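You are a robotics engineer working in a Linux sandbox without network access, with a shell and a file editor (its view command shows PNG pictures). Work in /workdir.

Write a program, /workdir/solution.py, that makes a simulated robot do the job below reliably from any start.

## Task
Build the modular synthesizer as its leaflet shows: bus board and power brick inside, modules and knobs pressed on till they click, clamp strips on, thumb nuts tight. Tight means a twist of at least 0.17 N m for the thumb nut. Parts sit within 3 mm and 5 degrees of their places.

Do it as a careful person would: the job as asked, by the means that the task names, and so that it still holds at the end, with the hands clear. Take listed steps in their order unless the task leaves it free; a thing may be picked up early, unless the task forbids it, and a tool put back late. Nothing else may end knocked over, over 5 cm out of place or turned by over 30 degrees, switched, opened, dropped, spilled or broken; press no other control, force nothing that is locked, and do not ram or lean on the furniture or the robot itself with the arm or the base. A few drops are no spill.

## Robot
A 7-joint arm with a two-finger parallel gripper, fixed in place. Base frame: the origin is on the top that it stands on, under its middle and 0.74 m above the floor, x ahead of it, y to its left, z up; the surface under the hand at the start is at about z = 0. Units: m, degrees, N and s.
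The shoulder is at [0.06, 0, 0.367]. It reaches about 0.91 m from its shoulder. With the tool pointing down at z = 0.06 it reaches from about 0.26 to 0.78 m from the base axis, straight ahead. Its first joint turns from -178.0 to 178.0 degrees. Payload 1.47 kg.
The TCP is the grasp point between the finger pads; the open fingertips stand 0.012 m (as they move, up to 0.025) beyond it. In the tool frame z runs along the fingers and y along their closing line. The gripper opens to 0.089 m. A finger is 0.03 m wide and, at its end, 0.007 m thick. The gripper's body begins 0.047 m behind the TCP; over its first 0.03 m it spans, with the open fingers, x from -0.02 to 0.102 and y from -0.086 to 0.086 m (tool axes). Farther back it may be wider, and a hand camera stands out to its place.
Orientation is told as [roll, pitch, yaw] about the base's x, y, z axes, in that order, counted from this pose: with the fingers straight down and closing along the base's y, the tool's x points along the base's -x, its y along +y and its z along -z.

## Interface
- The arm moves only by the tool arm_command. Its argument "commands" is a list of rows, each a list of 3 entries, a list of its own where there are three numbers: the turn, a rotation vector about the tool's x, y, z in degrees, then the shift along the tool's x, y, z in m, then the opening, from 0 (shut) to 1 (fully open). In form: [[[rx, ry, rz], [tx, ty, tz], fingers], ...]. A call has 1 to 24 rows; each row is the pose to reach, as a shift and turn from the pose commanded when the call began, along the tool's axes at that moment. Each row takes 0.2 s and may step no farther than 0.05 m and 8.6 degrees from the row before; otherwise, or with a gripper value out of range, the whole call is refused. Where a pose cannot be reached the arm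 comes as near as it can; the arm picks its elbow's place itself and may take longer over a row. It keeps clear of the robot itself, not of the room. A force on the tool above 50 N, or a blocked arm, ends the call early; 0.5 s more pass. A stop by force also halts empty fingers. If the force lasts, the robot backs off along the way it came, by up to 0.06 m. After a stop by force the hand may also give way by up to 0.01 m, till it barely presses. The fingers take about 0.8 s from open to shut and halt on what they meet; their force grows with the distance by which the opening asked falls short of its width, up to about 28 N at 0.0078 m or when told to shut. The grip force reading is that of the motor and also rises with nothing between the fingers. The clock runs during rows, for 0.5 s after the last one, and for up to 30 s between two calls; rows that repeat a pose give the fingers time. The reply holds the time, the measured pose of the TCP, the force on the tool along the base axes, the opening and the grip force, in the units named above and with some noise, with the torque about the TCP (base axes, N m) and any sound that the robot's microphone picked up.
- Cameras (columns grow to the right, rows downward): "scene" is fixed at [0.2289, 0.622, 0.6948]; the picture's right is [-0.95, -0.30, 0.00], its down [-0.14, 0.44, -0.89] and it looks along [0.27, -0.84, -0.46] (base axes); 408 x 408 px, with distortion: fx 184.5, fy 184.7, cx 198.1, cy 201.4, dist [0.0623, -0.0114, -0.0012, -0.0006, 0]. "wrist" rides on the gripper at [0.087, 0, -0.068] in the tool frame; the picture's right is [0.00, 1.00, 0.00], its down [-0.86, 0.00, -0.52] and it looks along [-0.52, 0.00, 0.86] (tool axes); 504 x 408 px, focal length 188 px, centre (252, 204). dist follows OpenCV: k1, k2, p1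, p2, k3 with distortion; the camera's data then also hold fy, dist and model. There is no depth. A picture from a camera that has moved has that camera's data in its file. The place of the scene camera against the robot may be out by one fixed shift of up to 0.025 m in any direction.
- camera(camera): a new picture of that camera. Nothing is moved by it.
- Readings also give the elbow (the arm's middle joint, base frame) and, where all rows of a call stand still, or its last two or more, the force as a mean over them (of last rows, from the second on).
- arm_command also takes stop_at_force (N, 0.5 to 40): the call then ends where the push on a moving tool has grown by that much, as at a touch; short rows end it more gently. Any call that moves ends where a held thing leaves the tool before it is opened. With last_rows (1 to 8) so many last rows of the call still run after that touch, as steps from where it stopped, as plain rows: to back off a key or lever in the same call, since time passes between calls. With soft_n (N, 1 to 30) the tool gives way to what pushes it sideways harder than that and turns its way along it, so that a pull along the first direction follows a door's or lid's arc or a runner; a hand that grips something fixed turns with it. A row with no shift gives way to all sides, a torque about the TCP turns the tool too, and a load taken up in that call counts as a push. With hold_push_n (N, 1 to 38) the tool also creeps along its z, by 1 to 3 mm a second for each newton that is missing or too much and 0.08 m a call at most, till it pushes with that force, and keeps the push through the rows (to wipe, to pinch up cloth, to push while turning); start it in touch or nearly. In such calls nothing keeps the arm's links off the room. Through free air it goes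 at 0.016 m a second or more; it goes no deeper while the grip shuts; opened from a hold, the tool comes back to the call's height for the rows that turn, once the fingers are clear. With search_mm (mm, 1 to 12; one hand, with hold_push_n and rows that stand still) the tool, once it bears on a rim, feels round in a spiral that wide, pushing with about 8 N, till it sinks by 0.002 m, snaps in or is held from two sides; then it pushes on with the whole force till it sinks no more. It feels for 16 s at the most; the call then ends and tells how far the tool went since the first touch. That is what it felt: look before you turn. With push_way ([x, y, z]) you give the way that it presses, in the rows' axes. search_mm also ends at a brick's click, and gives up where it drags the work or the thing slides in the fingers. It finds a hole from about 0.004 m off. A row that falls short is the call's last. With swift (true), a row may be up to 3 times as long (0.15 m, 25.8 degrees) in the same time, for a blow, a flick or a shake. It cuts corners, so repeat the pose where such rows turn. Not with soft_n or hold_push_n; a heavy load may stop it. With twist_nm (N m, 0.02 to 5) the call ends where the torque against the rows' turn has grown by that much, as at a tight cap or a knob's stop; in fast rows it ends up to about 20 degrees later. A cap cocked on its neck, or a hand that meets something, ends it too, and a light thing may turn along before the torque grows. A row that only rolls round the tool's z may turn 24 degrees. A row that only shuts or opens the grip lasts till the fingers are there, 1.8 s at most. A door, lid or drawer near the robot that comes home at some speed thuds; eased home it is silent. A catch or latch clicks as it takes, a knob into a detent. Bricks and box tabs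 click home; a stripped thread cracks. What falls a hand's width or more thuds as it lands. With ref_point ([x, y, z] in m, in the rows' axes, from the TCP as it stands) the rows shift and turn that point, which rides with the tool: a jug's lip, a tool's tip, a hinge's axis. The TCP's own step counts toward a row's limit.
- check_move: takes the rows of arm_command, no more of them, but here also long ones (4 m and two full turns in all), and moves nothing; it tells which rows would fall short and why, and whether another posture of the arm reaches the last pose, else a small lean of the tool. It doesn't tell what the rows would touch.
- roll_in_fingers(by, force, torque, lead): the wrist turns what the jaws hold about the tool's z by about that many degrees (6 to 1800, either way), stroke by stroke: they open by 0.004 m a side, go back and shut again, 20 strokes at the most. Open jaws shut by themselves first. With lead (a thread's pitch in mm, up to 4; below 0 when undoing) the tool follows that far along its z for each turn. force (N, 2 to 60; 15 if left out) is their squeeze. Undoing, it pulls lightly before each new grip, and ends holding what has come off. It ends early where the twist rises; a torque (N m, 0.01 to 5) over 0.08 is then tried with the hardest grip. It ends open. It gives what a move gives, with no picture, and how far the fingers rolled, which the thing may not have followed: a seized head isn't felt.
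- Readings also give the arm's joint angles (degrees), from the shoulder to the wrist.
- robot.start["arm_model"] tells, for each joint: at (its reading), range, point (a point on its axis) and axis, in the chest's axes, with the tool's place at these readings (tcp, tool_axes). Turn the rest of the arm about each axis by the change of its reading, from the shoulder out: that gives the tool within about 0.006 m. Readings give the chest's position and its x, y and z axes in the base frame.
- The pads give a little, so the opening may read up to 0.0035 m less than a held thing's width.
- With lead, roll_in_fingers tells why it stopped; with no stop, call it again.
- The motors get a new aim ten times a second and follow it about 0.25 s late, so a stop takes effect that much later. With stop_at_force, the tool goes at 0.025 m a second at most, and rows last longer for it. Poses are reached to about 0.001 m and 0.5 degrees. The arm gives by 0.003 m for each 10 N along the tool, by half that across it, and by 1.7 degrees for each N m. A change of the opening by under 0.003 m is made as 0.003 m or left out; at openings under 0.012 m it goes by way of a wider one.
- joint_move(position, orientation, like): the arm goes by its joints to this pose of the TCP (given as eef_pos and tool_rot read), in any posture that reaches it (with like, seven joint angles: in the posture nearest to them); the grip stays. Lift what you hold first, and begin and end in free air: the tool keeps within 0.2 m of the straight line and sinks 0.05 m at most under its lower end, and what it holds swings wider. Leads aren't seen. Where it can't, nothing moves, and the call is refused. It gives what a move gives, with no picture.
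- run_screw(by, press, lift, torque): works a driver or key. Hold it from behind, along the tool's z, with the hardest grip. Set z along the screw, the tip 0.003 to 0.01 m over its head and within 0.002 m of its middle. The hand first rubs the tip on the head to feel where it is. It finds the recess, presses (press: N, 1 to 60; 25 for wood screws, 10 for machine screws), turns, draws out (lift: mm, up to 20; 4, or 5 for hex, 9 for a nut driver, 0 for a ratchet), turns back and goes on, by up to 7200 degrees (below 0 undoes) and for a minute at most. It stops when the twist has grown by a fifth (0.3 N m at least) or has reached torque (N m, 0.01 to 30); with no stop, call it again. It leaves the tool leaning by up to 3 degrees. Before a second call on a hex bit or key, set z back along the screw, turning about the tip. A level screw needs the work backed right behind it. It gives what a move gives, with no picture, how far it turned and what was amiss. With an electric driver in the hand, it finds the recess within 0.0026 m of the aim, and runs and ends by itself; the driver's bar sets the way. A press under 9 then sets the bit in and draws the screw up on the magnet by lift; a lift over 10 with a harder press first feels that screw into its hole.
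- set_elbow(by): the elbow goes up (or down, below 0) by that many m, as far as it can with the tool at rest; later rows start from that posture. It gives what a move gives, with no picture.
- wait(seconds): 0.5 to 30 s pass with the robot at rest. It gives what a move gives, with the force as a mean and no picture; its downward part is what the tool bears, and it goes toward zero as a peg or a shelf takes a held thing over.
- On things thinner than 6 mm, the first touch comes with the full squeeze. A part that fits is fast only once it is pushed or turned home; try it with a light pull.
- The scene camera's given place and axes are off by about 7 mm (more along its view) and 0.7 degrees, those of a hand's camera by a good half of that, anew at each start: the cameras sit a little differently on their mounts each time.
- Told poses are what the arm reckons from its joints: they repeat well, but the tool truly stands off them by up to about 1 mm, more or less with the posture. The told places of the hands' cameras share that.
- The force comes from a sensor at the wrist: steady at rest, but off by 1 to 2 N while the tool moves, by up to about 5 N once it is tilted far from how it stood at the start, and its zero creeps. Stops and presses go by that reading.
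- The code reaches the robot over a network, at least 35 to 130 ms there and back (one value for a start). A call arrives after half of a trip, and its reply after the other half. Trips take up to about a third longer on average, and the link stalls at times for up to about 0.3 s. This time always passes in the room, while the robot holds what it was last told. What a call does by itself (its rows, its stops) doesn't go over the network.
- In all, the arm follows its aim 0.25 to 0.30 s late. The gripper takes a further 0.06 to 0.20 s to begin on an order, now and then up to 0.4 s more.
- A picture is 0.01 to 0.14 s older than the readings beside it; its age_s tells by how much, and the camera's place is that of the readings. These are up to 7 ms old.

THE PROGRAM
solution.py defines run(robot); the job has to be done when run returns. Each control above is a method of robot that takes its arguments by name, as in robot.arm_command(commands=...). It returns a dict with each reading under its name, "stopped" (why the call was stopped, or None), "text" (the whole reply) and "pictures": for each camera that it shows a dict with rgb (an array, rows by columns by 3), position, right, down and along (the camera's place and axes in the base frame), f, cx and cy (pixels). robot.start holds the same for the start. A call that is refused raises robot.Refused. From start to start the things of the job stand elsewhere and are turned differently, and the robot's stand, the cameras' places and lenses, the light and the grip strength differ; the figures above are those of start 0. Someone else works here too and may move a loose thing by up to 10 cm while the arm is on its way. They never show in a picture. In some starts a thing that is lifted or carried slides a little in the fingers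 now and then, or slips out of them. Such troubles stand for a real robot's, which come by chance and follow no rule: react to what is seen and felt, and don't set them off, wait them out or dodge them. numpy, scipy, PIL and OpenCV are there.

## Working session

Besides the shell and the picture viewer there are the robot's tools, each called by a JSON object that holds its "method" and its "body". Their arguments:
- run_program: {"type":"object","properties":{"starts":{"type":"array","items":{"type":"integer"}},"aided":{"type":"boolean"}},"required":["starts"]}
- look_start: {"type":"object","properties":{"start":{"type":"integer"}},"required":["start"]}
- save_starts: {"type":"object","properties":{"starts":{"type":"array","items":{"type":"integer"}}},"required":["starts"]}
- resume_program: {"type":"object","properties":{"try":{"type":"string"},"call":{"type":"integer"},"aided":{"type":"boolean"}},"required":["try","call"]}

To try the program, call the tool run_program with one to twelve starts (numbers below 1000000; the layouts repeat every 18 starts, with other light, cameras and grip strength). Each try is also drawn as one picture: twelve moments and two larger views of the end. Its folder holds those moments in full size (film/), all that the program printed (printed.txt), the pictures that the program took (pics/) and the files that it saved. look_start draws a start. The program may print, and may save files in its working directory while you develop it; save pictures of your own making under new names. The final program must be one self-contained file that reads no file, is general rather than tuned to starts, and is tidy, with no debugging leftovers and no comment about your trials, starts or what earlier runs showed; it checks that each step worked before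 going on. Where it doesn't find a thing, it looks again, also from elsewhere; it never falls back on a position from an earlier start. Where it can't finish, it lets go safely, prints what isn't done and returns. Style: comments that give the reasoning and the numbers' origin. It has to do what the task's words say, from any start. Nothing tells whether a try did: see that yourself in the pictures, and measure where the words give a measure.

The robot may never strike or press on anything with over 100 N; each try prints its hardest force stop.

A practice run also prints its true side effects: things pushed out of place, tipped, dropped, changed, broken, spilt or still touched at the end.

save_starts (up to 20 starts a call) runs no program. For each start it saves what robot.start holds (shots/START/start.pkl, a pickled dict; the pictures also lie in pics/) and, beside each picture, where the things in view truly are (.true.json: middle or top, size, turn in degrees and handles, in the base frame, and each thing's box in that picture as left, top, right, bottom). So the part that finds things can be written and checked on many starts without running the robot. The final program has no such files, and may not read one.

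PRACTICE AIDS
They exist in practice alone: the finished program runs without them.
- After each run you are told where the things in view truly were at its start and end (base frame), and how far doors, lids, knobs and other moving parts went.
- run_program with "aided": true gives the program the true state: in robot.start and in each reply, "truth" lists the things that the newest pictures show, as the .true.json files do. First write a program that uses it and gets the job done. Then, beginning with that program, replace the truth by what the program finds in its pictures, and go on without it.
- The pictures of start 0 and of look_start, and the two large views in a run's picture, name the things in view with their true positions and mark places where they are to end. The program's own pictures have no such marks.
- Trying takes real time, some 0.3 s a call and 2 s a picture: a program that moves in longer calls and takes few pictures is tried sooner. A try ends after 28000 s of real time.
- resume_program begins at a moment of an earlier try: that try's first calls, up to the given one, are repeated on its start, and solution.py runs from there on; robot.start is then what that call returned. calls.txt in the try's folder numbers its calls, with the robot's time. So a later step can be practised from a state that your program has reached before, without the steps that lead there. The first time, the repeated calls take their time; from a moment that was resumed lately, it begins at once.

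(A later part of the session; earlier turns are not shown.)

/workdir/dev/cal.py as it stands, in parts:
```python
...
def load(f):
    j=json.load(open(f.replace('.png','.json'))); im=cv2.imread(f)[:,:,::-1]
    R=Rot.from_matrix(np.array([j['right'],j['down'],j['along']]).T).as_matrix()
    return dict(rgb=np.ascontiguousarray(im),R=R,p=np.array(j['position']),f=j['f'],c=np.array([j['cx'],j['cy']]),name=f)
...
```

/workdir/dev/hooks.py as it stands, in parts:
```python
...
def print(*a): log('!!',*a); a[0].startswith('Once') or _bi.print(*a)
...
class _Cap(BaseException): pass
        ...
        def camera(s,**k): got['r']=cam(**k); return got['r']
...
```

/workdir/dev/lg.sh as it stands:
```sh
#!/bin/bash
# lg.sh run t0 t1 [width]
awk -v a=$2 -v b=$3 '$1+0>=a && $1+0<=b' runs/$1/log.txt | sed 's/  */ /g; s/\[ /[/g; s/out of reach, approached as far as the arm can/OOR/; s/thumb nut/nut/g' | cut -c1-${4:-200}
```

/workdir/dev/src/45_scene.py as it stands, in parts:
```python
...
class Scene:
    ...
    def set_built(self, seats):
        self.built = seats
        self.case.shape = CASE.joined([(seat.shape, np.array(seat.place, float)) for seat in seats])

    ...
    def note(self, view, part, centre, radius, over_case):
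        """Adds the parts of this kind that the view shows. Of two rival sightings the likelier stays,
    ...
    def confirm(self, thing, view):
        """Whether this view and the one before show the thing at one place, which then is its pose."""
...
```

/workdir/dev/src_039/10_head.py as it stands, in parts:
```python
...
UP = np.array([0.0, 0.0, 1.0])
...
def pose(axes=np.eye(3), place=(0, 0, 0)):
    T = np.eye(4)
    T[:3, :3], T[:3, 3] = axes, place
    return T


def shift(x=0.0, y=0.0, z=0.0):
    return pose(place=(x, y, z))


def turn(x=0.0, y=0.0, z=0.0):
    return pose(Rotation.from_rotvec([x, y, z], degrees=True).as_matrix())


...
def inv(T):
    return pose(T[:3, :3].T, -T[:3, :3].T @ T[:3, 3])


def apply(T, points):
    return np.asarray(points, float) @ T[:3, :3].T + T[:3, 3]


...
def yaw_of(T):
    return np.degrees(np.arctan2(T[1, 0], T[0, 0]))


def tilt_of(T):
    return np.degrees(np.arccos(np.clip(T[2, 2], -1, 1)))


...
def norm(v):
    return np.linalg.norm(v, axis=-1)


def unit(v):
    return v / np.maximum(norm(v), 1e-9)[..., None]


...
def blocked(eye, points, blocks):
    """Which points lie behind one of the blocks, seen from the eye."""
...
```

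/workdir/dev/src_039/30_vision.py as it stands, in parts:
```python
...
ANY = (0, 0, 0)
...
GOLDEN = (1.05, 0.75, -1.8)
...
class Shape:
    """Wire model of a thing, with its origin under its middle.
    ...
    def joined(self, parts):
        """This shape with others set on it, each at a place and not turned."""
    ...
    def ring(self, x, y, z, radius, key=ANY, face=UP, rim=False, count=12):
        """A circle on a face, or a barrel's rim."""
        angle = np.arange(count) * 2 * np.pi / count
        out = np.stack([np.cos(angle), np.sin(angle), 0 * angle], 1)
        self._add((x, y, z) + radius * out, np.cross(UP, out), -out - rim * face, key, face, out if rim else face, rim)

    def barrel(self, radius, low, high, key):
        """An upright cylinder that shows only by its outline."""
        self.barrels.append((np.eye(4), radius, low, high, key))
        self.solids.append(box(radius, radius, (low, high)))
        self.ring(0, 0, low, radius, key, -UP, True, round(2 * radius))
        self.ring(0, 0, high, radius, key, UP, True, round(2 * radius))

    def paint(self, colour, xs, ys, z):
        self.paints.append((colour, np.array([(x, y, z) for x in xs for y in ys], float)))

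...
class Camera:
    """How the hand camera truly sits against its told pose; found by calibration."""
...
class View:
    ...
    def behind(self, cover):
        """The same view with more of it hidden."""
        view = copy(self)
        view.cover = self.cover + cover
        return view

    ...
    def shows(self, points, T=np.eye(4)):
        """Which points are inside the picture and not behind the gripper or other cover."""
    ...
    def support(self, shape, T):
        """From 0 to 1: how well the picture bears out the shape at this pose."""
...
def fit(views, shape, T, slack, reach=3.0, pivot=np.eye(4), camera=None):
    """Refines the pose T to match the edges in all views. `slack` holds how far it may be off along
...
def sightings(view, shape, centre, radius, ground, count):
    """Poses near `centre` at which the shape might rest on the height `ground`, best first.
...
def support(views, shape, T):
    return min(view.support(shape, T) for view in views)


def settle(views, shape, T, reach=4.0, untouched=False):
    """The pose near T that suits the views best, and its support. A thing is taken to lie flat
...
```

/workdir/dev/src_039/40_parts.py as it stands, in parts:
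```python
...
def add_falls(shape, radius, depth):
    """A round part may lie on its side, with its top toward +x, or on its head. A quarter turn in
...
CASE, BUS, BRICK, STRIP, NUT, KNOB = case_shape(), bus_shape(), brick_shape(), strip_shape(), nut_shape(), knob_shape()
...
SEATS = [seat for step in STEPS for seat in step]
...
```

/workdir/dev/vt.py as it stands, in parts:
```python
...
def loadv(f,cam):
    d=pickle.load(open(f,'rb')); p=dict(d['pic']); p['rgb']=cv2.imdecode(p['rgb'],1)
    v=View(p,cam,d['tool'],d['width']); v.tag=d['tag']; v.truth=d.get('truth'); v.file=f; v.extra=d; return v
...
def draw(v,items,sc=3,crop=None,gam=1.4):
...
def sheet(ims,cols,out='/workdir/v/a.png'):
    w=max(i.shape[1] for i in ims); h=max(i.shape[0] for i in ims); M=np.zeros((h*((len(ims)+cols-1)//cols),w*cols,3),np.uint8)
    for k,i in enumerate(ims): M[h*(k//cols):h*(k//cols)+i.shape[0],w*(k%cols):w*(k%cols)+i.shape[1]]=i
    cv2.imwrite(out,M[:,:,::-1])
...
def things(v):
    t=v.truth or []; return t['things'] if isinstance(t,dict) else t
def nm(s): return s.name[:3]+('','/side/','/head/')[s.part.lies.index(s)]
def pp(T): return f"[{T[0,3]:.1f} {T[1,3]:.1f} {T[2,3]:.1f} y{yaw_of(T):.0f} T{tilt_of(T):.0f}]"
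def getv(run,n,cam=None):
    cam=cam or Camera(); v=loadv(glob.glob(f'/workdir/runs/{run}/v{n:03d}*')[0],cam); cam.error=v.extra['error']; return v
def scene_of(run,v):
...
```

```bash
cd /workdir; dev/lg.sh 040_start145 745 830 200 | cut -c1-150 | head -24; python3 - <<'E'
exec(open('/workdir/dev/vt.py').read())
import json
for s in range(18):
    T=json.load(open(f'/workdir/shots/{s}/pics/000_scene.true.json'))['things']; c=[t for t in T if t['name'].endswith('case')][0]; C=shift(*np.array(c['centre'])*1000)@turn(z=c['yaw'])
    print(s,[(t['name'][:6],pp(inv(C)@shift(*np.array(t['centre'])*1000)@turn(z=t['yaw'])),t['size'] if s==0 else '') for t in T if t['name'].endswith(('rest','tray'))],end=' ')
ims=[]
for n in (90,91):
    v=getv('040_start145',n); ims.append(cv2.resize((255*(v.image/255)**(1/1.4)).astype(np.uint8),None,fx=1.4,fy=1.4))
sheet(ims,2)
E
```

```text
 748.7 #289 arm_12 [-199.2 -179.5 220.7 y-87.0 T14.9] F [0.2, -0.2, -0.3] w 0.0 [-4 42 -15 80 14 44 -69] 
 748.7 #290 v88 survey nut tilt 90 [91.3 -83.3 11.4 y154.2]
 756.0 #291 arm_14 [254.6 -201.6 230.2 y-95.8] F [0.4, 0.1, -0.1] w 0.0 [33 -3 -10 138 -1 46 -15] 
 756.0 #292 v89 survey nut tilt 90 [91.3 -83.3 11.4 y154.2]
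 756.0 survey kno0.49[-184.5 65.2 0.6 y-133.3 T19.7] kno0.77[315.1 -25.7 2.2 y-133.8] kno0.75[315.3 -81.1 2.3 y-133.8] kno0.74[264.5 -26.1 2.8 y-133.8
 762.1 #293 arm_6 [211.7 -178.0 102.0 y-118.2 T15.2] F [0.7, 0.0, 0.0] w 0.0 [30 23 -14 128 8 45 -6] 
 762.1 #294 v90 locate nut tilt 90 [91.3 -83.3 11.4 y154.2]
 762.1 confirm thu/head/ True 89 [0.57, 0.72] [196.6 -204.7 -0.8 y-133.8] moved [3. 0.]
 762.1 take thu/head/ tool on part [10.9 -0.0 29.1 y180.0 T55.0] open 34 tool [478.8 107.4 29.1 y75.0 T55.0]
 786.8 #295 arm_24 [177.2 -173.7 79.6 y-59.0 T54.8] F [0.3, 0.0, 0.0] w 34.0 [-15 30 4 135 82 53 -162] 
 787.8 #296 arm_2 [177.3 -174.4 61.9 y-59.1 T54.5] F [0.2, 0.4, 0.2] w 34.0 [-14 34 4 133 84 53 -164] stops so far: 1, the hardest at 50 N | stopped i
 787.8 !! Once more: the hand did not get over the nut.
 792.1 #297 arm_17 [161.8 -157.7 81.7 y-15.1 T29.9] F [0.4, 0.1, 0.0] w 34.0 [-43 42 55 155 37 -41 -162] stops so far: 1, the hardest at 50 N
 792.1 #298 v91 locate nut tilt 90 [91.3 -83.3 11.4 y154.2]
 792.1 confirm thu True 90 [0.61, 0.5] [195.1 -207.3 -0.8 y121.2] moved [3. 0.]
 792.1 take thu tool on part [-1.4 0.0 30.6 y-0.0 T10.0] open 34 tool [483.3 118.4 30.6 y15.0 T10.0]
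 802.3 #299 arm_22 [198.4 -200.5 61.8 y-118.9 T9.8] F [0.5, -0.1, 0.0] w 34.0 [42 27 -18 139 52 8 -40] stops so far: 1, the hardest at 50 N
 802.3 #300 v92 take nut tilt 90 [91.3 -83.3 11.4 y154.2]
 802.3 confirm thu True 91 [0.46, 0.66] [196.3 -206.3 -0.8 y-118.8] moved [1.6 0. ]
 809.9 #301 arm_9 [196.5 -206.0 30.3 y-118.9 T9.8] F [0.4, 0.0, 0.1] w 34.0 [34 33 -10 135 58 4 -46] stops so far: 1, the hardest at 50 N
 811.3 #302 arm_2 [196.5 -205.9 30.3 y-118.9 T9.8] F [0.3, -0.2, 0.2] w 24.0 [34 33 -10 135 58 4 -46] stops so far: 1, the hardest at 50 N
 814.5 #303 arm_12 [122.2 58.8 118.9 y-149.9 T10.1] F [0.4, -0.1, -0.6] w 24.0 [26 -6 -58 169 -25 4 9] stops so far: 1, the hardest at 50 N
 814.5 #304 v93 aim_at nut tilt 90 [91.3 -83.3 11.4 y154.2]
 814.5 load nut [0.55, 0.66] [0.42 0.05 0.2 ] [0. 0.18 -0.01]
0 [] 1 [] 2 [] 3 [] 4 [('strip ', '[22.0 -193.0 -25.0 y-3 T0]', '')] 5 [] 6 [] 7 [] 8 [] 9 [] 10 [] 11 [] 12 [] 13 [] 14 [] 15 [] 16 [] 17 [] 
```

View /workdir/v/a.png

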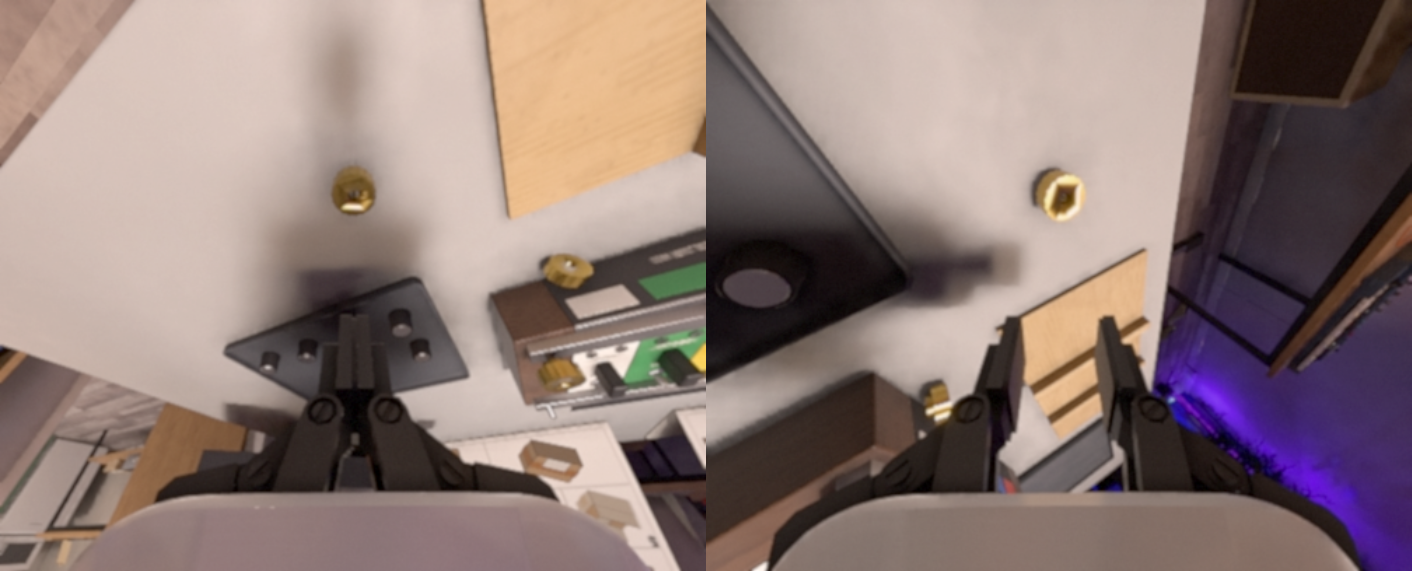

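```bash
cd /workdir; cat > dev/n4.py <<'E'
# labelled views of dropped nuts: groups of (run, truth place, tilt, [views])
exec(open('/workdir/dev/vt.py').read())
G={}
for run in sorted(sum((glob.glob(f'/workdir/runs/{p}*') for p in sys.argv[1:]),[])):
    run=run.split('/')[-1]; first=None
    for f in sorted(glob.glob(f'/workdir/runs/{run}/v*.pkl')):
        v=loadv(f,Camera()); x=v.extra
        if x.get('case') is None or x['tag'] not in('locate','survey','take'): continue
        v.camera.error=x['error']; n=int(f.split('/')[-1][1:4]); C=x['case']
        whole=CASE.joined([(SEATS[k].shape,np.array(SEATS[k].place,float)) for k in x['built']])
        for t in things(v):
            if t['name'].endswith('nut') and 'centre' in t:
                p=np.array(t['centre'])*1000; q=apply(inv(C),p); tilt=t.get('tilt',0)
                if q[2]>62 or q[2]<0 or len(x['built'])<9 or tilt<8 and 190<q[0]<375 and 10<q[1]<50 or x['load']: continue
                ray=v.pose[:3,3]-p
                if norm(ray)<340 and unit(ray)[2]>0.5 and v.shows(p[None]+[[0,0,0],[12,0,0],[-12,0,0],[0,12,0],[0,-12,0]]).all() and not blocked(apply(inv(C),v.pose[:3,3]),q[None]+3*UP,whole.blocks)[0]:
                    key=next((k for k in G if k[0]==run and norm(np.array(k[1])-q)<8 and abs(k[2]-tilt)<12),(run,tuple(np.round(q).astype(int).tolist()),tilt))
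                    G.setdefault(key,[]).append((n,p,x['tag'],round(norm(ray)),round(np.degrees(np.arccos(unit(ray)[2])))))
pickle.dump(G,open('/workdir/dev/nuts.pkl','wb'))
for k,v in G.items(): print(k[0][-3:],k[1],k[2],len(v),end=' | ')
E
python3 dev/n4.py 040
```

```text
145 (-42, -28, 57) 180 6 | 145 (96, -80, 11) 92 53 | 145 (196, -206, 6) 0 5 | 147 (-99, 37, 58) 14 5 | 147 (229, 3, 11) 180 4 | 147 (223, -6, 11) 180 2 | 147 (276, 29, 11) 180 8 | 147 (164, -164, 7) 0 3 | 147 (-100, 36, 58) 0 3 | 147 (71, -89, 8) 0 4 | 148 (298, -65, 10) 180 53 | 148 (283, -14, 11) 180 22 | 148 (279, -6, 11) 180 19 | 149 (164, -20, 7) 0 1 | 149 (267, -16, 11) 180 9 | 149 (203, -161, 8) 0 3 | 150 (252, -8, 9) 0 10 | 150 (214, -10, 10) 0 6 | 150 (261, -6, 11) 0 3 | 151 (232, 0, 11) 0 3 | 151 (112, 142, 7) 180 2 | 151 (-247, 206, 8) 180 7 | 151 (-160, 200, 8) 0 3 | 152 (209, 54, 10) 0 10 | 152 (154, 40, 7) 0 2 | 152 (151, 89, 7) 0 3 | 152 (18, -16, 57) 180 2 | 152 (17, -26, 57) 180 8 | 152 (28, -31, 57) 180 5 | 152 (21, 169, 6) 180 2 | 152 (283, -159, 9) 0 6 | 152 (59, -304, 7) 0 3 | 153 (159, 33, 11) 148 13 | 153 (180, -57, 14) 46 3 | 153 (187, -54, 10) 0 3 | 153 (188, -43, 10) 0 33 | 153 (156, 40, 7) 180 9 | 153 (186, -33, 11) 0 16 | 153 (301, 21, 11) 180 11 | 153 (205, -43, 11) 0 3 | 153 (181, -54, 12) 14 4 | 153 (156, -165, 7) 0 3 | 
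```

```bash
cd /workdir; cat > dev/n5.py <<'E'
# detection and confirmation on the labelled nut views
exec(open('/workdir/dev/vt.py').read())
import collections
G=pickle.load(open('/workdir/dev/nuts.pkl','rb')); half=int(sys.argv[1]); res=[]; SC={}
def kind(t): return 'up' if t<8 else 'lean' if t<70 else 'side' if t<110 else 'hlean' if t<170 else 'head'
for gi,(k,vs) in enumerate(G.items()):
    if gi%2!=half: continue
    run,q,tilt=k; cap=16 if kind(tilt)=='side' else 6
    far=[x for x in vs if x[2]!='take']; far=far[::max(1,len(far)//cap)][:cap]; near=[x for x in vs if x[2]=='locate' and x[3]<215]
    for n,p,tag,d,ang in far:
        v=getv(run,n)
        if run not in SC: SC[run]=scene_of(run,v)[1]
        sc=SC[run]; sc.camera=v.camera; sc.case.pose=v.extra['case']; sc.set_built([SEATS[j] for j in v.extra['built']]); sc.loose=[]; sc.upset={NUT}
        sc.note(v,NUT,p+(25,-20,0),70,q[2]>40)
        t=min(sc.loose,key=lambda t:norm((t.centre-p)[:2]),default=None); ok=t and norm((t.centre-p)[:2])<13
        row=[run[-3:],q,kind(tilt),n,d,ang,ok and nm(t.shape),ok and round(t.score,2),None,None,None]
        others=[x for x in near if x[0]!=n and norm(x[1]-p)<2.5 and norm(unit(getv(run,x[0]).told[:3,3]-p)-unit(v.told[:3,3]-p))>0.3]
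        if ok and others:
            m=min(others,key=lambda x:abs(x[0]-n)); w=getv(run,m[0],v.camera)
            c=sc.confirm(t,w); row[8:]=c and nm(t.shape)+('T' if tilt_of(t.pose)>8 else ''),c and round(float(norm(apply(t.pose,(0,0,t.shape.height/2))-p)),1),m[0]
        res.append(row)
pickle.dump(res,open(f'/tmp/n5_{half}.pkl','wb'))
E
cat > dev/n6.py <<'E'
import pickle,collections,sys,numpy as np
R=sum((pickle.load(open(f'/tmp/n5_{h}.pkl','rb')) for h in (0,1)),[])
for k in ('up','lean','side','hlean','head'):
    r=[x for x in R if x[2]==k]; e=[x[9] for x in r if x[8]]
    print(k,len(r),'seen',dict(collections.Counter(x[6] or 'none' for x in r)),'score %.2f'%np.median([x[7] for x in r if x[6]] or [0]),'| confirm',dict(collections.Counter(x[8] or 'fail' for x in r if x[10])),'err',np.round(np.percentile(e or [0],(50,90)),1))
if len(sys.argv)>1:
    for x in R:
        want=dict(up='thu',lean='thuT',side='thu/side/',hlean='thu/head/T',head='thu/head/')[x[2]]
        if x[2] in sys.argv[1:] and (not x[6] or x[10] and x[8]!=want): print(*x,end=' | ')
E
time (python3 dev/n5.py 0 & python3 dev/n5.py 1; wait); python3 dev/n6.py up head
```

```text
up 65 seen {'none': 13, 'thu': 40, 'thu/head/': 11, 'thu/side/': 1} score 0.81 | confirm {'thu/head/': 1, 'thu': 29, 'thuT': 2, 'thu/head/T': 3, 'thu/side/': 1} err [1.5 5.4]
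lean 10 seen {'thu/head/': 1, 'thu': 6, 'none': 2, 'thu/side/': 1} score 0.80 | confirm {'thu/head/T': 1, 'thu': 5, 'thuT': 1} err [2.2 4.2]
side 16 seen {'none': 12, 'thu/side/': 4} score 0.68 | confirm {'thu/side/': 3, 'fail': 1} err [1.2 2.5]
hlean 6 seen {'thu': 3, 'thu/side/': 2, 'thu/head/': 1} score 0.83 | confirm {'thuT': 2, 'thu': 2, 'thu/head/T': 2} err [4.2 6.3]
head 70 seen {'none': 4, 'thu': 20, 'thu/head/': 41, 'thu/side/': 5} score 0.84 | confirm {'thu': 2, 'thu/head/': 49, 'fail': 1, 'thuT': 1} err [0.9 1.8]
145 (-42, -28, 57) head 54 241 5 None None None None None | 145 (-42, -28, 57) head 69 251 12 thu 0.86 thu 0.9 75 | 145 (196, -206, 6) up 83 331 27 None None None None None | 145 (196, -206, 6) up 89 310 18 thu 0.74 thu/head/ 1.7 90 | 145 (196, -206, 6) up 91 153 35 None None None None None | 148 (279, -6, 11) head 151 248 28 False False None None None | 149 (267, -16, 11) head 59 273 28 thu 0.81 False False 60 | 149 (267, -16, 11) head 60 148 13 False False None None None | 150 (252, -8, 9) up 55 157 15 False False None None None | 152 (154, 40, 7) up 77 232 16 thu 0.86 thuT 6.0 78 | 152 (283, -159, 9) up 131 252 12 thu/head/ 0.8 thu/head/T 5.0 144 | 152 (283, -159, 9) up 144 208 40 None None None None None | 152 (283, -159, 9) up 148 181 28 None None None None None | 152 (283, -159, 9) up 152 204 39 None None None None None | 147 (71, -89, 8) up 92 254 19 thu/head/ 0.9 thu/head/T 3.0 93 | 148 (283, -14, 11) head 78 237 23 thu 0.97 thuT 2.4 79 | 151 (-247, 206, 8) head 78 320 22 thu 0.87 thu 2.8 79 | 152 (209, 54, 10) up 65 247 13 False False None None None | 152 (209, 54, 10) up 70 230 37 thu 0.81 thuT 9.6 63 | 152 (17, -26, 57) head 103 147 9 False False None None None | 152 (59, -304, 7) up 174 287 30 None None None None None | 152 (59, -304, 7) up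 175 203 52 None None None None None | 153 (188, -43, 10) up 70 245 34 thu 0.88 thu/head/T 5.9 71 | 153 (188, -43, 10) up 143 294 6 thu 0.85 thu/side/ 7.5 144 | 153 (188, -43, 10) up 165 137 30 None None None None None | 153 (188, -43, 10) up 174 168 45 None None None None None | 153 (188, -43, 10) up 181 215 44 None None None None None | 153 (188, -43, 10) up 189 135 29 None None None None None | 
real	6m11.974s
user	11m42.941s
sys	0m1.225s
```

```bash
cd /workdir; cat > dev/n7.py <<'E'
exec(open('/workdir/dev/vt.py').read())
G=pickle.load(open('/workdir/dev/nuts.pkl','rb')); R=sum((pickle.load(open(f'/tmp/n5_{h}.pkl','rb')) for h in (0,1)),[])
def raw(v,shape,T):
    s=copy(shape); s.paints=[]; return v.support(s,T)
ims=[]
for x in R:
    if x[6] or x[2] not in sys.argv[1:]: continue
    run='040_start'+x[0]; v=getv(run,x[3]); p=[y[1] for k,vs in G.items() if k[0]==run and k[1]==x[1] for y in vs if y[0]==x[3]][0]
    S=NUT.lies[dict(up=0,lean=0,side=1,head=2,hlean=2)[x[2]]]
    T=max((fit([v],S,shift(*p)@turn(z=a)@shift(z=-S.height/2),(3,3,1,.01,.01,15 if S.symmetry else .01),3) for a in range(0,360,30 if S.symmetry else 360)),key=lambda T:raw(v,S,T))
    sc=norm(p-v.pose[:3,3])/40; im=draw(v,[(S,T)],sc,(210,210)); cv2.putText(im,f"{x[0]} {x[3]} {x[2]} {raw(v,S,T):.2f} {v.support(S,T):.2f}",(2,14),0,0.45,(255,0,0)); ims.append(im)
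sheet(ims,7)
E
python3 dev/n7.py up head lean
```

```text
(no output)
```

View /workdir/v/a.png

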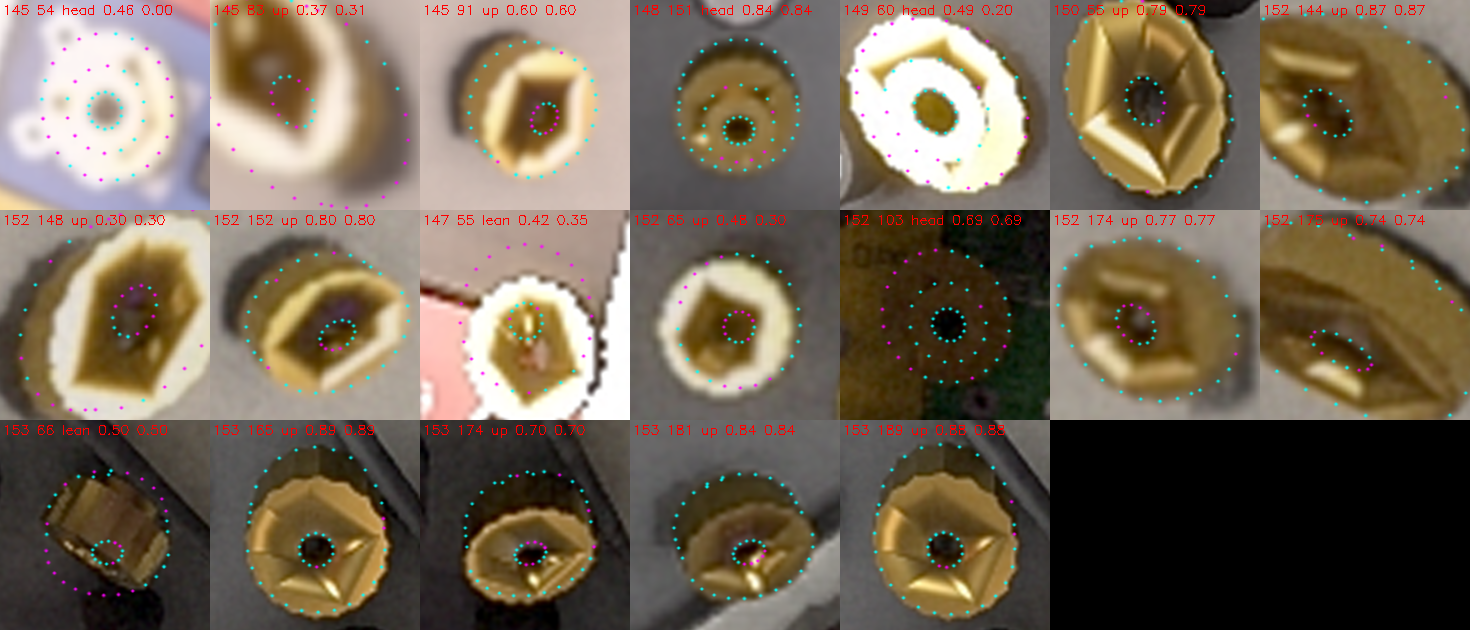

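```bash
cd /workdir; cat > dev/n8.py <<'E'
exec(open('/workdir/dev/vt.py').read())
G=pickle.load(open('/workdir/dev/nuts.pkl','rb')); k=[k for k in G if k[2]==92][0]; vs=[x for x in G[k] if x[2]!='take'][:40:2]
S0=NUT.lies[1]
def variant(holes,boss):
    s=Shape("thumb nut",14,0); s.barrel(12.1,5.3,14.2,GOLDEN); s.barrel(7,0,5.3,boss)
    if holes:
        for z, face in ((14.2, UP), (0, -UP)): s.ring(0, 0, z, 3, holes, face, count=14)
    s.paint("brass", (-7, -4, 4, 7), (-6, 6), 10); add_falls(s,12,10); return s.lies[1]
V=dict(now=S0,noh=variant(None,ANY),anyh=variant(ANY,ANY),gold=variant(None,GOLDEN))
V=dict(list(V.items())[int(sys.argv[1])::2])
for name,S in V.items():
    tr=[];de=[];fa=[]
    for n,p,tag,d,ang in vs:
        v=getv(k[0],n); C=v.extra['case']; whole=CASE.joined([(SEATS[j].shape,np.array(SEATS[j].place,float)) for j in v.extra['built']])
        w=v.behind([(C,[b+[[1,1,0],[-1,-1,-3]] for b in whole.blocks])])
        T=fit([w],S,shift(*p)@turn(z=yaw_of(C)+18-134+0*0)@turn(z=0)@shift(z=-12),(3,3,1,.01,.01,15),3) if 0 else max((fit([w],S,shift(*p)@turn(z=yaw_of(C)+a)@shift(z=-12),(3,3,1,.01,.01,15),3) for a in (-116,)),key=lambda T:w.support(S,T))
        tr.append(w.support(S,T))
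        F=[settle([w],S,T,4,True) for T in sightings(w,S,p+(25,-20,0),70,2,9) if norm((T[:3,3]-p)[:2])<20]
        de.append(max([s for T,s in F if norm((T[:3,3]-p)[:2])<10],default=0))
        F=[settle([w],S,T,4,True) for T in sightings(w,S,apply(C,(0,0,52)),70,52,5)]
        fa.append(max([s for T,s in F],default=0))
    print(name,'true',np.round(np.percentile(tr,(10,50,90)),2),'found',np.round(np.percentile(de,(10,30,50,70,90)),2),'false',np.round(np.percentile(fa,(50,75,90,100)),2))
E
time (python3 dev/n8.py 0 & python3 dev/n8.py 1; wait)
```

```text
noh true [0.45 0.63 0.76] found [0.44 0.53 0.6  0.63 0.77] false [0.51 0.55 0.61 0.86]
gold true [0.42 0.55 0.74] found [0.38 0.49 0.55 0.61 0.71] false [0.5  0.54 0.58 0.84]
now true [0.45 0.6  0.69] found [0.38 0.47 0.52 0.57 0.66] false [0.44 0.5  0.56 0.58]
anyh true [0.37 0.62 0.72] found [0.4  0.48 0.58 0.64 0.71] false [0.49 0.55 0.59 0.63]
real	1m4.966s
user	1m55.531s
sys	0m0.324s
```

```bash
cd /workdir; ls; wc -l dev/src/*.py; cat dev/build.sh; cat dev/src/10_head.py
```

```text
__pycache__
dev
pics
runs
shots
solution.py
start0
v
  122 dev/src/10_head.py
  241 dev/src/20_arm.py
  435 dev/src/30_vision.py
  200 dev/src/40_parts.py
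  387 dev/src/45_scene.py
  474 dev/src/50_job.py
 1859 total
#!/bin/bash
# build.sh [dev|final] [extra file]
cd /workdir; cat dev/src/*.py > solution.py; [ "$1" != final ] && cat dev/hooks.py $2 >> solution.py; python3 -m py_compile solution.py && wc -l solution.py
"""Builds the modular synthesizer in the order of its leaflet.

All finding is done with the hand camera: wire models of the things are matched to the edges in
its pictures. Each part is looked at from two sides, taken, looked at again in the hand together
with the case, lowered till it touches, and checked by its height and by one more picture."""
from collections import namedtuple
from contextlib import suppress
from copy import copy
from itertools import chain, islice, product

import cv2
import numpy as np
from scipy.optimize import least_squares
from scipy.spatial.transform import Rotation

MM = 1e-3
UP = np.array([0.0, 0.0, 1.0])


class Trouble(Exception):
    """A step did not work out; the caller may look again and repeat it."""


# ----------------------------------------------------------------------------------------------
# Poses are 4 x 4 matrices, blocks are pairs of corners. Lengths are in mm, angles in degrees.
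# ----------------------------------------------------------------------------------------------

def pose(axes=np.eye(3), place=(0, 0, 0)):
    T = np.eye(4)
    T[:3, :3], T[:3, 3] = axes, place
    return T


def shift(x=0.0, y=0.0, z=0.0):
    return pose(place=(x, y, z))


def turn(x=0.0, y=0.0, z=0.0):
    return pose(Rotation.from_rotvec([x, y, z], degrees=True).as_matrix())


def nudge(change):
    return shift(*change[:3]) @ turn(*change[3:])


def inv(T):
    return pose(T[:3, :3].T, -T[:3, :3].T @ T[:3, 3])


def apply(T, points):
    return np.asarray(points, float) @ T[:3, :3].T + T[:3, 3]


def turn_of(T):
    return Rotation.from_matrix(T[:3, :3]).as_rotvec(degrees=True)


def yaw_of(T):
    return np.degrees(np.arctan2(T[1, 0], T[0, 0]))


def tilt_of(T):
    return np.degrees(np.arccos(np.clip(T[2, 2], -1, 1)))


def wrap(angle):
    return (angle + 180) % 360 - 180


def norm(v):
    return np.linalg.norm(v, axis=-1)


def unit(v):
    return v / np.maximum(norm(v), 1e-9)[..., None]


def gap(A, B):
    """Distance and angle between two poses."""
    return norm(A[:3, 3] - B[:3, 3]), norm(turn_of(inv(A) @ B))


def at_height(T, z):
    return shift(z=z - T[2, 3]) @ T


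def levelled(T):
    return shift(*T[:3, 3]) @ turn(z=yaw_of(T))


def grounded(T):
    return at_height(levelled(T), 0)


def box(x, y, z):
    """A block as its least and greatest corner. A single number stands for plus and minus that."""
    return np.array([(-v, v) if np.isscalar(v) else sorted(v) for v in (x, y, z)], float).T


def lowest(T, blocks):
    return T[2, 3] + (blocks * T[2, :3]).min(1).sum(1).min()


def blocked(eye, points, blocks):
    """Which points lie behind one of the blocks, seen from the eye."""
    if not len(blocks):
        return np.zeros(len(points), bool)
    ray = (points - eye)[:, None, None, :]
    t = (np.asarray(blocks) - eye) / np.where(np.abs(ray) < 1e-9, 1e-9, ray)
    enter, leave = t.min(2).max(2), t.max(2).min(2)
    return ((enter < leave) & (enter < 1) & (leave > 0)).any(1)


def clearance(A, blocks_a, B, blocks_b):
    """The room between two sets of blocks, by separating axes; below zero where they overlap."""
    T = inv(A) @ B
    R = T[:3, :3]
    axes = np.r_[np.eye(3), R.T, np.cross(np.eye(3)[:, None], R.T[None]).reshape(9, 3)]
    axes = unit(axes[norm(axes) > 0.01])
    between = apply(T, blocks_b.mean(1))[None] - blocks_a.mean(1)[:, None]
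    reach = (np.ptp(blocks_a, axis=1) @ np.abs(axes).T)[:, None] + np.ptp(blocks_b, axis=1) @ np.abs(axes @ R).T
    return (np.abs(between @ axes.T) - reach / 2).max(2).min()
```

```bash
cd /workdir; cat dev/src/20_arm.py
```

```text
# ----------------------------------------------------------------------------------------------
# The arm
# ----------------------------------------------------------------------------------------------

DOWN = turn(y=180)          # the tool's axes at roll = pitch = yaw = 0
FULL_OPENING = 89.0
FINGER_HALF_WIDTH = 15.0
TRAVEL_HEIGHT = 88.0        # the highest thing on the way is a nut just set on its stud, 77 mm
STAND = np.array([box((-150, 132), 146, (0, 102)), box((-10, 130), 70, (0, 450))])      # and the column on it


def tip_reach(width):
    """How far the fingertips stand beyond the TCP: they swing on 55 mm links, from 12 mm
    when open to 25 mm when nearly shut."""
    return np.sqrt(55.0 ** 2 - (width / 2 - 9.0) ** 2) - 30.0


def hand(heading, lean=0.0):
    """The tool pointing down with its camera on the side `heading`, leaning about the jaws'
    closing line so that the fingers point `lean` degrees toward the camera's side."""
    return turn(z=heading + 180) @ DOWN @ turn(y=lean)


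def gripper_blocks(width):
    """The gripper's bulk in the tool frame. A finger is 7 mm thick at its end and gains 0.3 mm for
    each mm up to its knuckle. The last block is the camera with its bracket."""
    tip, half = tip_reach(width), width / 2
    blocks = [box(39, 60, (-260, -47))]
    for side in (-1, 1):
        for start, end, thickness in ((0, 7, 9), (7, 16, 11.5), (16, 36, 17), (36, 50, 26), (50, 85, 42)):
            blocks.append(box(FINGER_HALF_WIDTH, (side * half, side * (half + thickness)), (tip - end, tip - start)))
    return np.array(blocks + [box((39, 102), 45, (-100, -47))])


class Kinematics:
    """The chain of joints told in robot.start, to judge reach and to pick postures."""

    def __init__(self, start):
        model = start["arm_model"]
        chest = pose(np.array(start["chest axes"]).T, np.array(start["chest position"]) / MM)
        self.zero = np.radians(model["at"])
        self.limits = np.radians(model["range"])
        self.points = apply(chest, np.array(model["point"]) / MM)
        self.axes = unit(np.array(model["axis"]) @ chest[:3, :3].T)
        axes = Rotation.from_matrix(np.array(model["tool_axes"]).T).as_matrix()
        self.tool = chest @ pose(axes, np.array(model["tcp"]) / MM)

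    def polar(self, T):
        """Distance and bearing of a pose from the first joint's axis."""
        x, y = T[:2, 3] - self.points[0, :2]
        return np.hypot(x, y), np.degrees(np.arctan2(y, x))

    def roll(self, T):
        """About the last joint's angle at T; it is zero with the camera on the outer side."""
        return wrap(self.polar(T)[1] - yaw_of(T))

    def forward(self, q):
        T, points, axes = np.eye(4), [], []
        turns = Rotation.from_rotvec(self.axes * (q - self.zero)[:, None]).as_matrix()
        for R, point, axis in zip(turns, self.points, self.axes):
            points.append(apply(T, point))
            axes.append(T[:3, :3] @ axis)
            T = T @ pose(R, point - R @ point)
        return T @ self.tool, np.array(points), np.array(axes)

    def posture(self, T):
        """Joint angles for T with the elbow up. None where a joint would be near its end, or the
        wrist, which is some 80 mm thick, below the travel height."""
        low, high = self.limits[:, 0] + np.radians(6), self.limits[:, 1] - np.radians(6)
        low[3] = np.radians(14)     # straighter than this the elbow gains under 5 mm and locks up
        low[4], high[4] = np.radians([-95, 95])     # the wrist cannot flip over on a straight way
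        q = np.radians([self.polar(T)[1], 15, 0, 110, 0, 55, self.roll(T)])
        mobility = np.array([1, 1, 0.3, 1, 1, 1, 1])    # joint 3 would swing the elbow sideways
        lever = 300.0                                    # mm per radian, to weigh turns with shifts
        for _ in range(30):
            tool, points, axes = self.forward(q)
            error = np.r_[T[:3, 3] - tool[:3, 3], lever * np.radians(turn_of(T @ inv(tool)))]
            if norm(error) < 0.3:
                return np.degrees(q) if points[5, 2] > TRAVEL_HEIGHT + 40 else None
            J = np.r_[np.cross(axes, tool[:3, 3] - points).T, lever * axes.T] * mobility
            step = mobility * (J.T @ np.linalg.solve(J @ J.T + 25 * np.eye(6), error))
            q = np.clip(q + step * min(1, 0.3 / np.abs(step).max()), low, high)
        return None

    def reaches(self, T):
        """The arm refuses poses in which its gripper, reckoned some 145 mm wide, meets its stand."""
        return clearance(T, gripper_blocks(62), np.eye(4), STAND) > 0 and self.posture(T) is not None

    def is_calm(self, T):
        """Leaning sideways with a nearly straight wrist, the arm tends to swing its elbow right round."""
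        twist, bend = np.abs(self.posture(T)[4:6])
        return twist < 35 or bend > 20

    def eased(self, T, by):
        """T moved toward the middle of the arm's reach."""
        distance, bearing = self.polar(T)
        return shift(*turn(z=bearing)[:3, 0] * by * np.sign(450 - distance)) @ T

    def raised(self, T, by):
        """T higher up, and eased as far as that takes."""
        options = [shift(z=by) @ self.eased(T, aside) for aside in range(0, 90, 10)]
        return next(filter(self.reaches, options), options[0])


class Arm:
    """Moves the tool to poses in the base frame and keeps the newest readings."""

    def __init__(self, robot):
        self.robot = robot
        self.kin = Kinematics(robot.start)
        self.opening = FULL_OPENING
        self.load = None        # what is held: a Thing whose pose is in the tool frame
        self.clicks = 0
        self.short = False      # whether the last rows fell short for want of reach
        self._read(robot.start)

    def _read(self, reply):
        axes = Rotation.from_euler("xyz", reply["tool_rot"], degrees=True).as_matrix()
        self.tool = pose(axes, np.array(reply["eef_pos"]) / MM) @ DOWN
        self.aim = self.tool
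        self.width = reply["width"] / MM
        self.force = np.array(reply["ft_force"])
        self.joints = np.array(reply["joint angles"])
        self.stopped = bool(reply["stopped"])
        self.clicks += any(word in str(reply.get("heard")) for word in ("snap", "click"))

    def call(self, control, **arguments):
        try:
            reply = getattr(self.robot, control)(**arguments)
        except self.robot.Refused as refusal:
            raise Trouble(f"{control} was refused: {refusal}") from None
        self._read(reply)
        return reply

    def send(self, poses, **options):
        """Rows count from the pose last commanded. That is not told and the readings scatter
        round it by some 0.3 mm, so it is carried along here and only eased toward them."""
        steps = [inv(self.aim) @ T for T in poses]
        rows = [[turn_of(step).round(4).tolist(), (step[:3, 3] * MM).round(6).tolist(),
                 float(min(self.opening / FULL_OPENING, 1))] for step in steps]
        self.call("arm_command", commands=rows, **options)
        distance, angle = gap(self.tool, poses[-1])
        arrived = distance < 2.5 and angle < 1.5 and not self.stopped
        self.short = not (arrived or self.stopped or "hold_push_n" in options)
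        if arrived and "hold_push_n" not in options:
            error = inv(poses[-1]) @ self.tool
            self.aim = poses[-1] @ nudge(0.25 * np.r_[error[:3, 3], turn_of(error)])
        return arrived

    def through(self, goals, steps=48.0, **options):
        """Straight lines through the goals, in rows of these lengths. True if it got to the end."""
        poses = [self.aim]
        for goal, step in zip(goals, np.broadcast_to(steps, len(goals))):
            start = poses[-1]
            way = inv(start) @ goal
            count = int(max(norm(way[:3, 3]) / step, norm(turn_of(way)) / 8.0)) + 1
            poses += [start @ nudge(np.r_[way[:3, 3], turn_of(way)] * (k + 1) / count) for k in range(count)]
        return all(self.send(poses[k:k + 24], **options) for k in range(1, len(poses), 24))

    def grip(self, opening):
        self.opening = opening
        self.send([self.aim] * 2)

    def roll(self, angle, opening, **options):
        """Sets the grip, then turns the tool about its own axis. True if it went all the way."""
        self.opening = opening
        return self.send([self.aim @ turn(z=part) for part in np.linspace(0, angle, 9)], **options)

    def lower(self, goal, feel, beyond):
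        """Comes straight down on the goal and up to `beyond` past it. True if it touched. Over the
        last `feel` mm it goes at 10 mm/s, so that the stop's lag of 0.25 s adds under 10 N."""
        feel = min(feel, max(self.aim[2, 3] - goal[2, 3], 0))
        self.through([at_height(goal, self.aim[2, 3]), shift(z=feel) @ goal, shift(z=-beyond) @ goal],
                     (48, 48, 2), stop_at_force=4)
        return self.stopped

    def headroom(self, T):
        """How high over the table the hand and its load are at the pose T."""
        low = lowest(T, gripper_blocks(self.opening))
        return min(low, lowest(T @ self.load.pose, self.load.shape.bulk)) if self.load else low

    def overhead(self, T, height=TRAVEL_HEIGHT):
        """T raised, if need be, till the hand and its load are this high over the table."""
        missing = height - self.headroom(T)
        return self.kin.raised(T, missing) if missing > 1 else T

    def glide(self, goal):
        """Up, across and down to the goal. The way across follows a blend of the two postures,
        so the wrist turns the way round that it can go. True if it got there."""
        start, end = self.overhead(self.aim), self.overhead(goal)
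        first, last = self.kin.posture(start), self.kin.posture(end)
        if last is None:
            raise Trouble("a pose is out of reach")
        first = self.joints if first is None else first
        count = int(max(gap(start, end)[0] / 38, np.abs(last - first).max() / 15)) + 1
        way = [start] if gap(start, self.aim)[0] > 1 else []
        for s in np.arange(1, count) / count:
            T = self.kin.forward(np.radians(first + s * (last - first)))[0]
            way.append(at_height(T, start[2, 3] + s * (end[2, 3] - start[2, 3])))
        return self.through(way + [end, goal, goal])

    def swing(self, goal):
        """Goes by the joints into the elbow-up posture at the goal, high above the table."""
        posture = self.kin.posture(goal)
        if posture is None:
            raise Trouble("a pose is out of reach")
        angles = Rotation.from_matrix((goal @ DOWN)[:3, :3]).as_euler("xyz", degrees=True)
        self.call("joint_move", position=(goal[:3, 3] * MM).tolist(), orientation=angles.tolist(),
                  like=posture.tolist())

    def hop(self, goal):
        """Swings over the goal. On such a way the tool may sink by 50 mm, and a long load dips."""
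        height = TRAVEL_HEIGHT + 50 + (self.load.shape.radius / 3 if self.load else 0)
        self.through([self.overhead(self.aim, height)])
        for _ in range(3):      # an elbow that has swung round meets the column on a straight way up
            if self.short and self.headroom(self.tool) < height - 25:
                self.through([self.kin.eased(self.overhead(self.aim, height), 40)], stop_at_force=4)
        if not self.stopped and self.headroom(self.tool) > height - 25:
            with suppress(Trouble):
                self.swing(self.overhead(goal, height))

    def travel(self, goal):
        """Goes to the goal over all things on the bench. True if it got there. Left to itself the
        elbow drifts sideways, down toward the bench or into a joint's end, and close to the column
        the forearm then meets it. A hop sets that right; a load goes on one only if the arm fell short."""
        upright = self.kin.posture(self.aim)
        drifted = upright is None or np.abs(upright - self.joints)[[0, 2, 4]].max() > 40
        distance = self.kin.polar(goal)[0]
        far = gap(self.aim, goal)[0] > (30 if distance < 280 else 100)
        first = drifted and self.short or (drifted or distance < 170) and far and not self.load
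        self.stopped = False
        for by_joints in (first, True):
            if by_joints:
                self.hop(goal)
            if not self.stopped and self.glide(goal):
                return True
            if self.stopped:
                break
        return False
```

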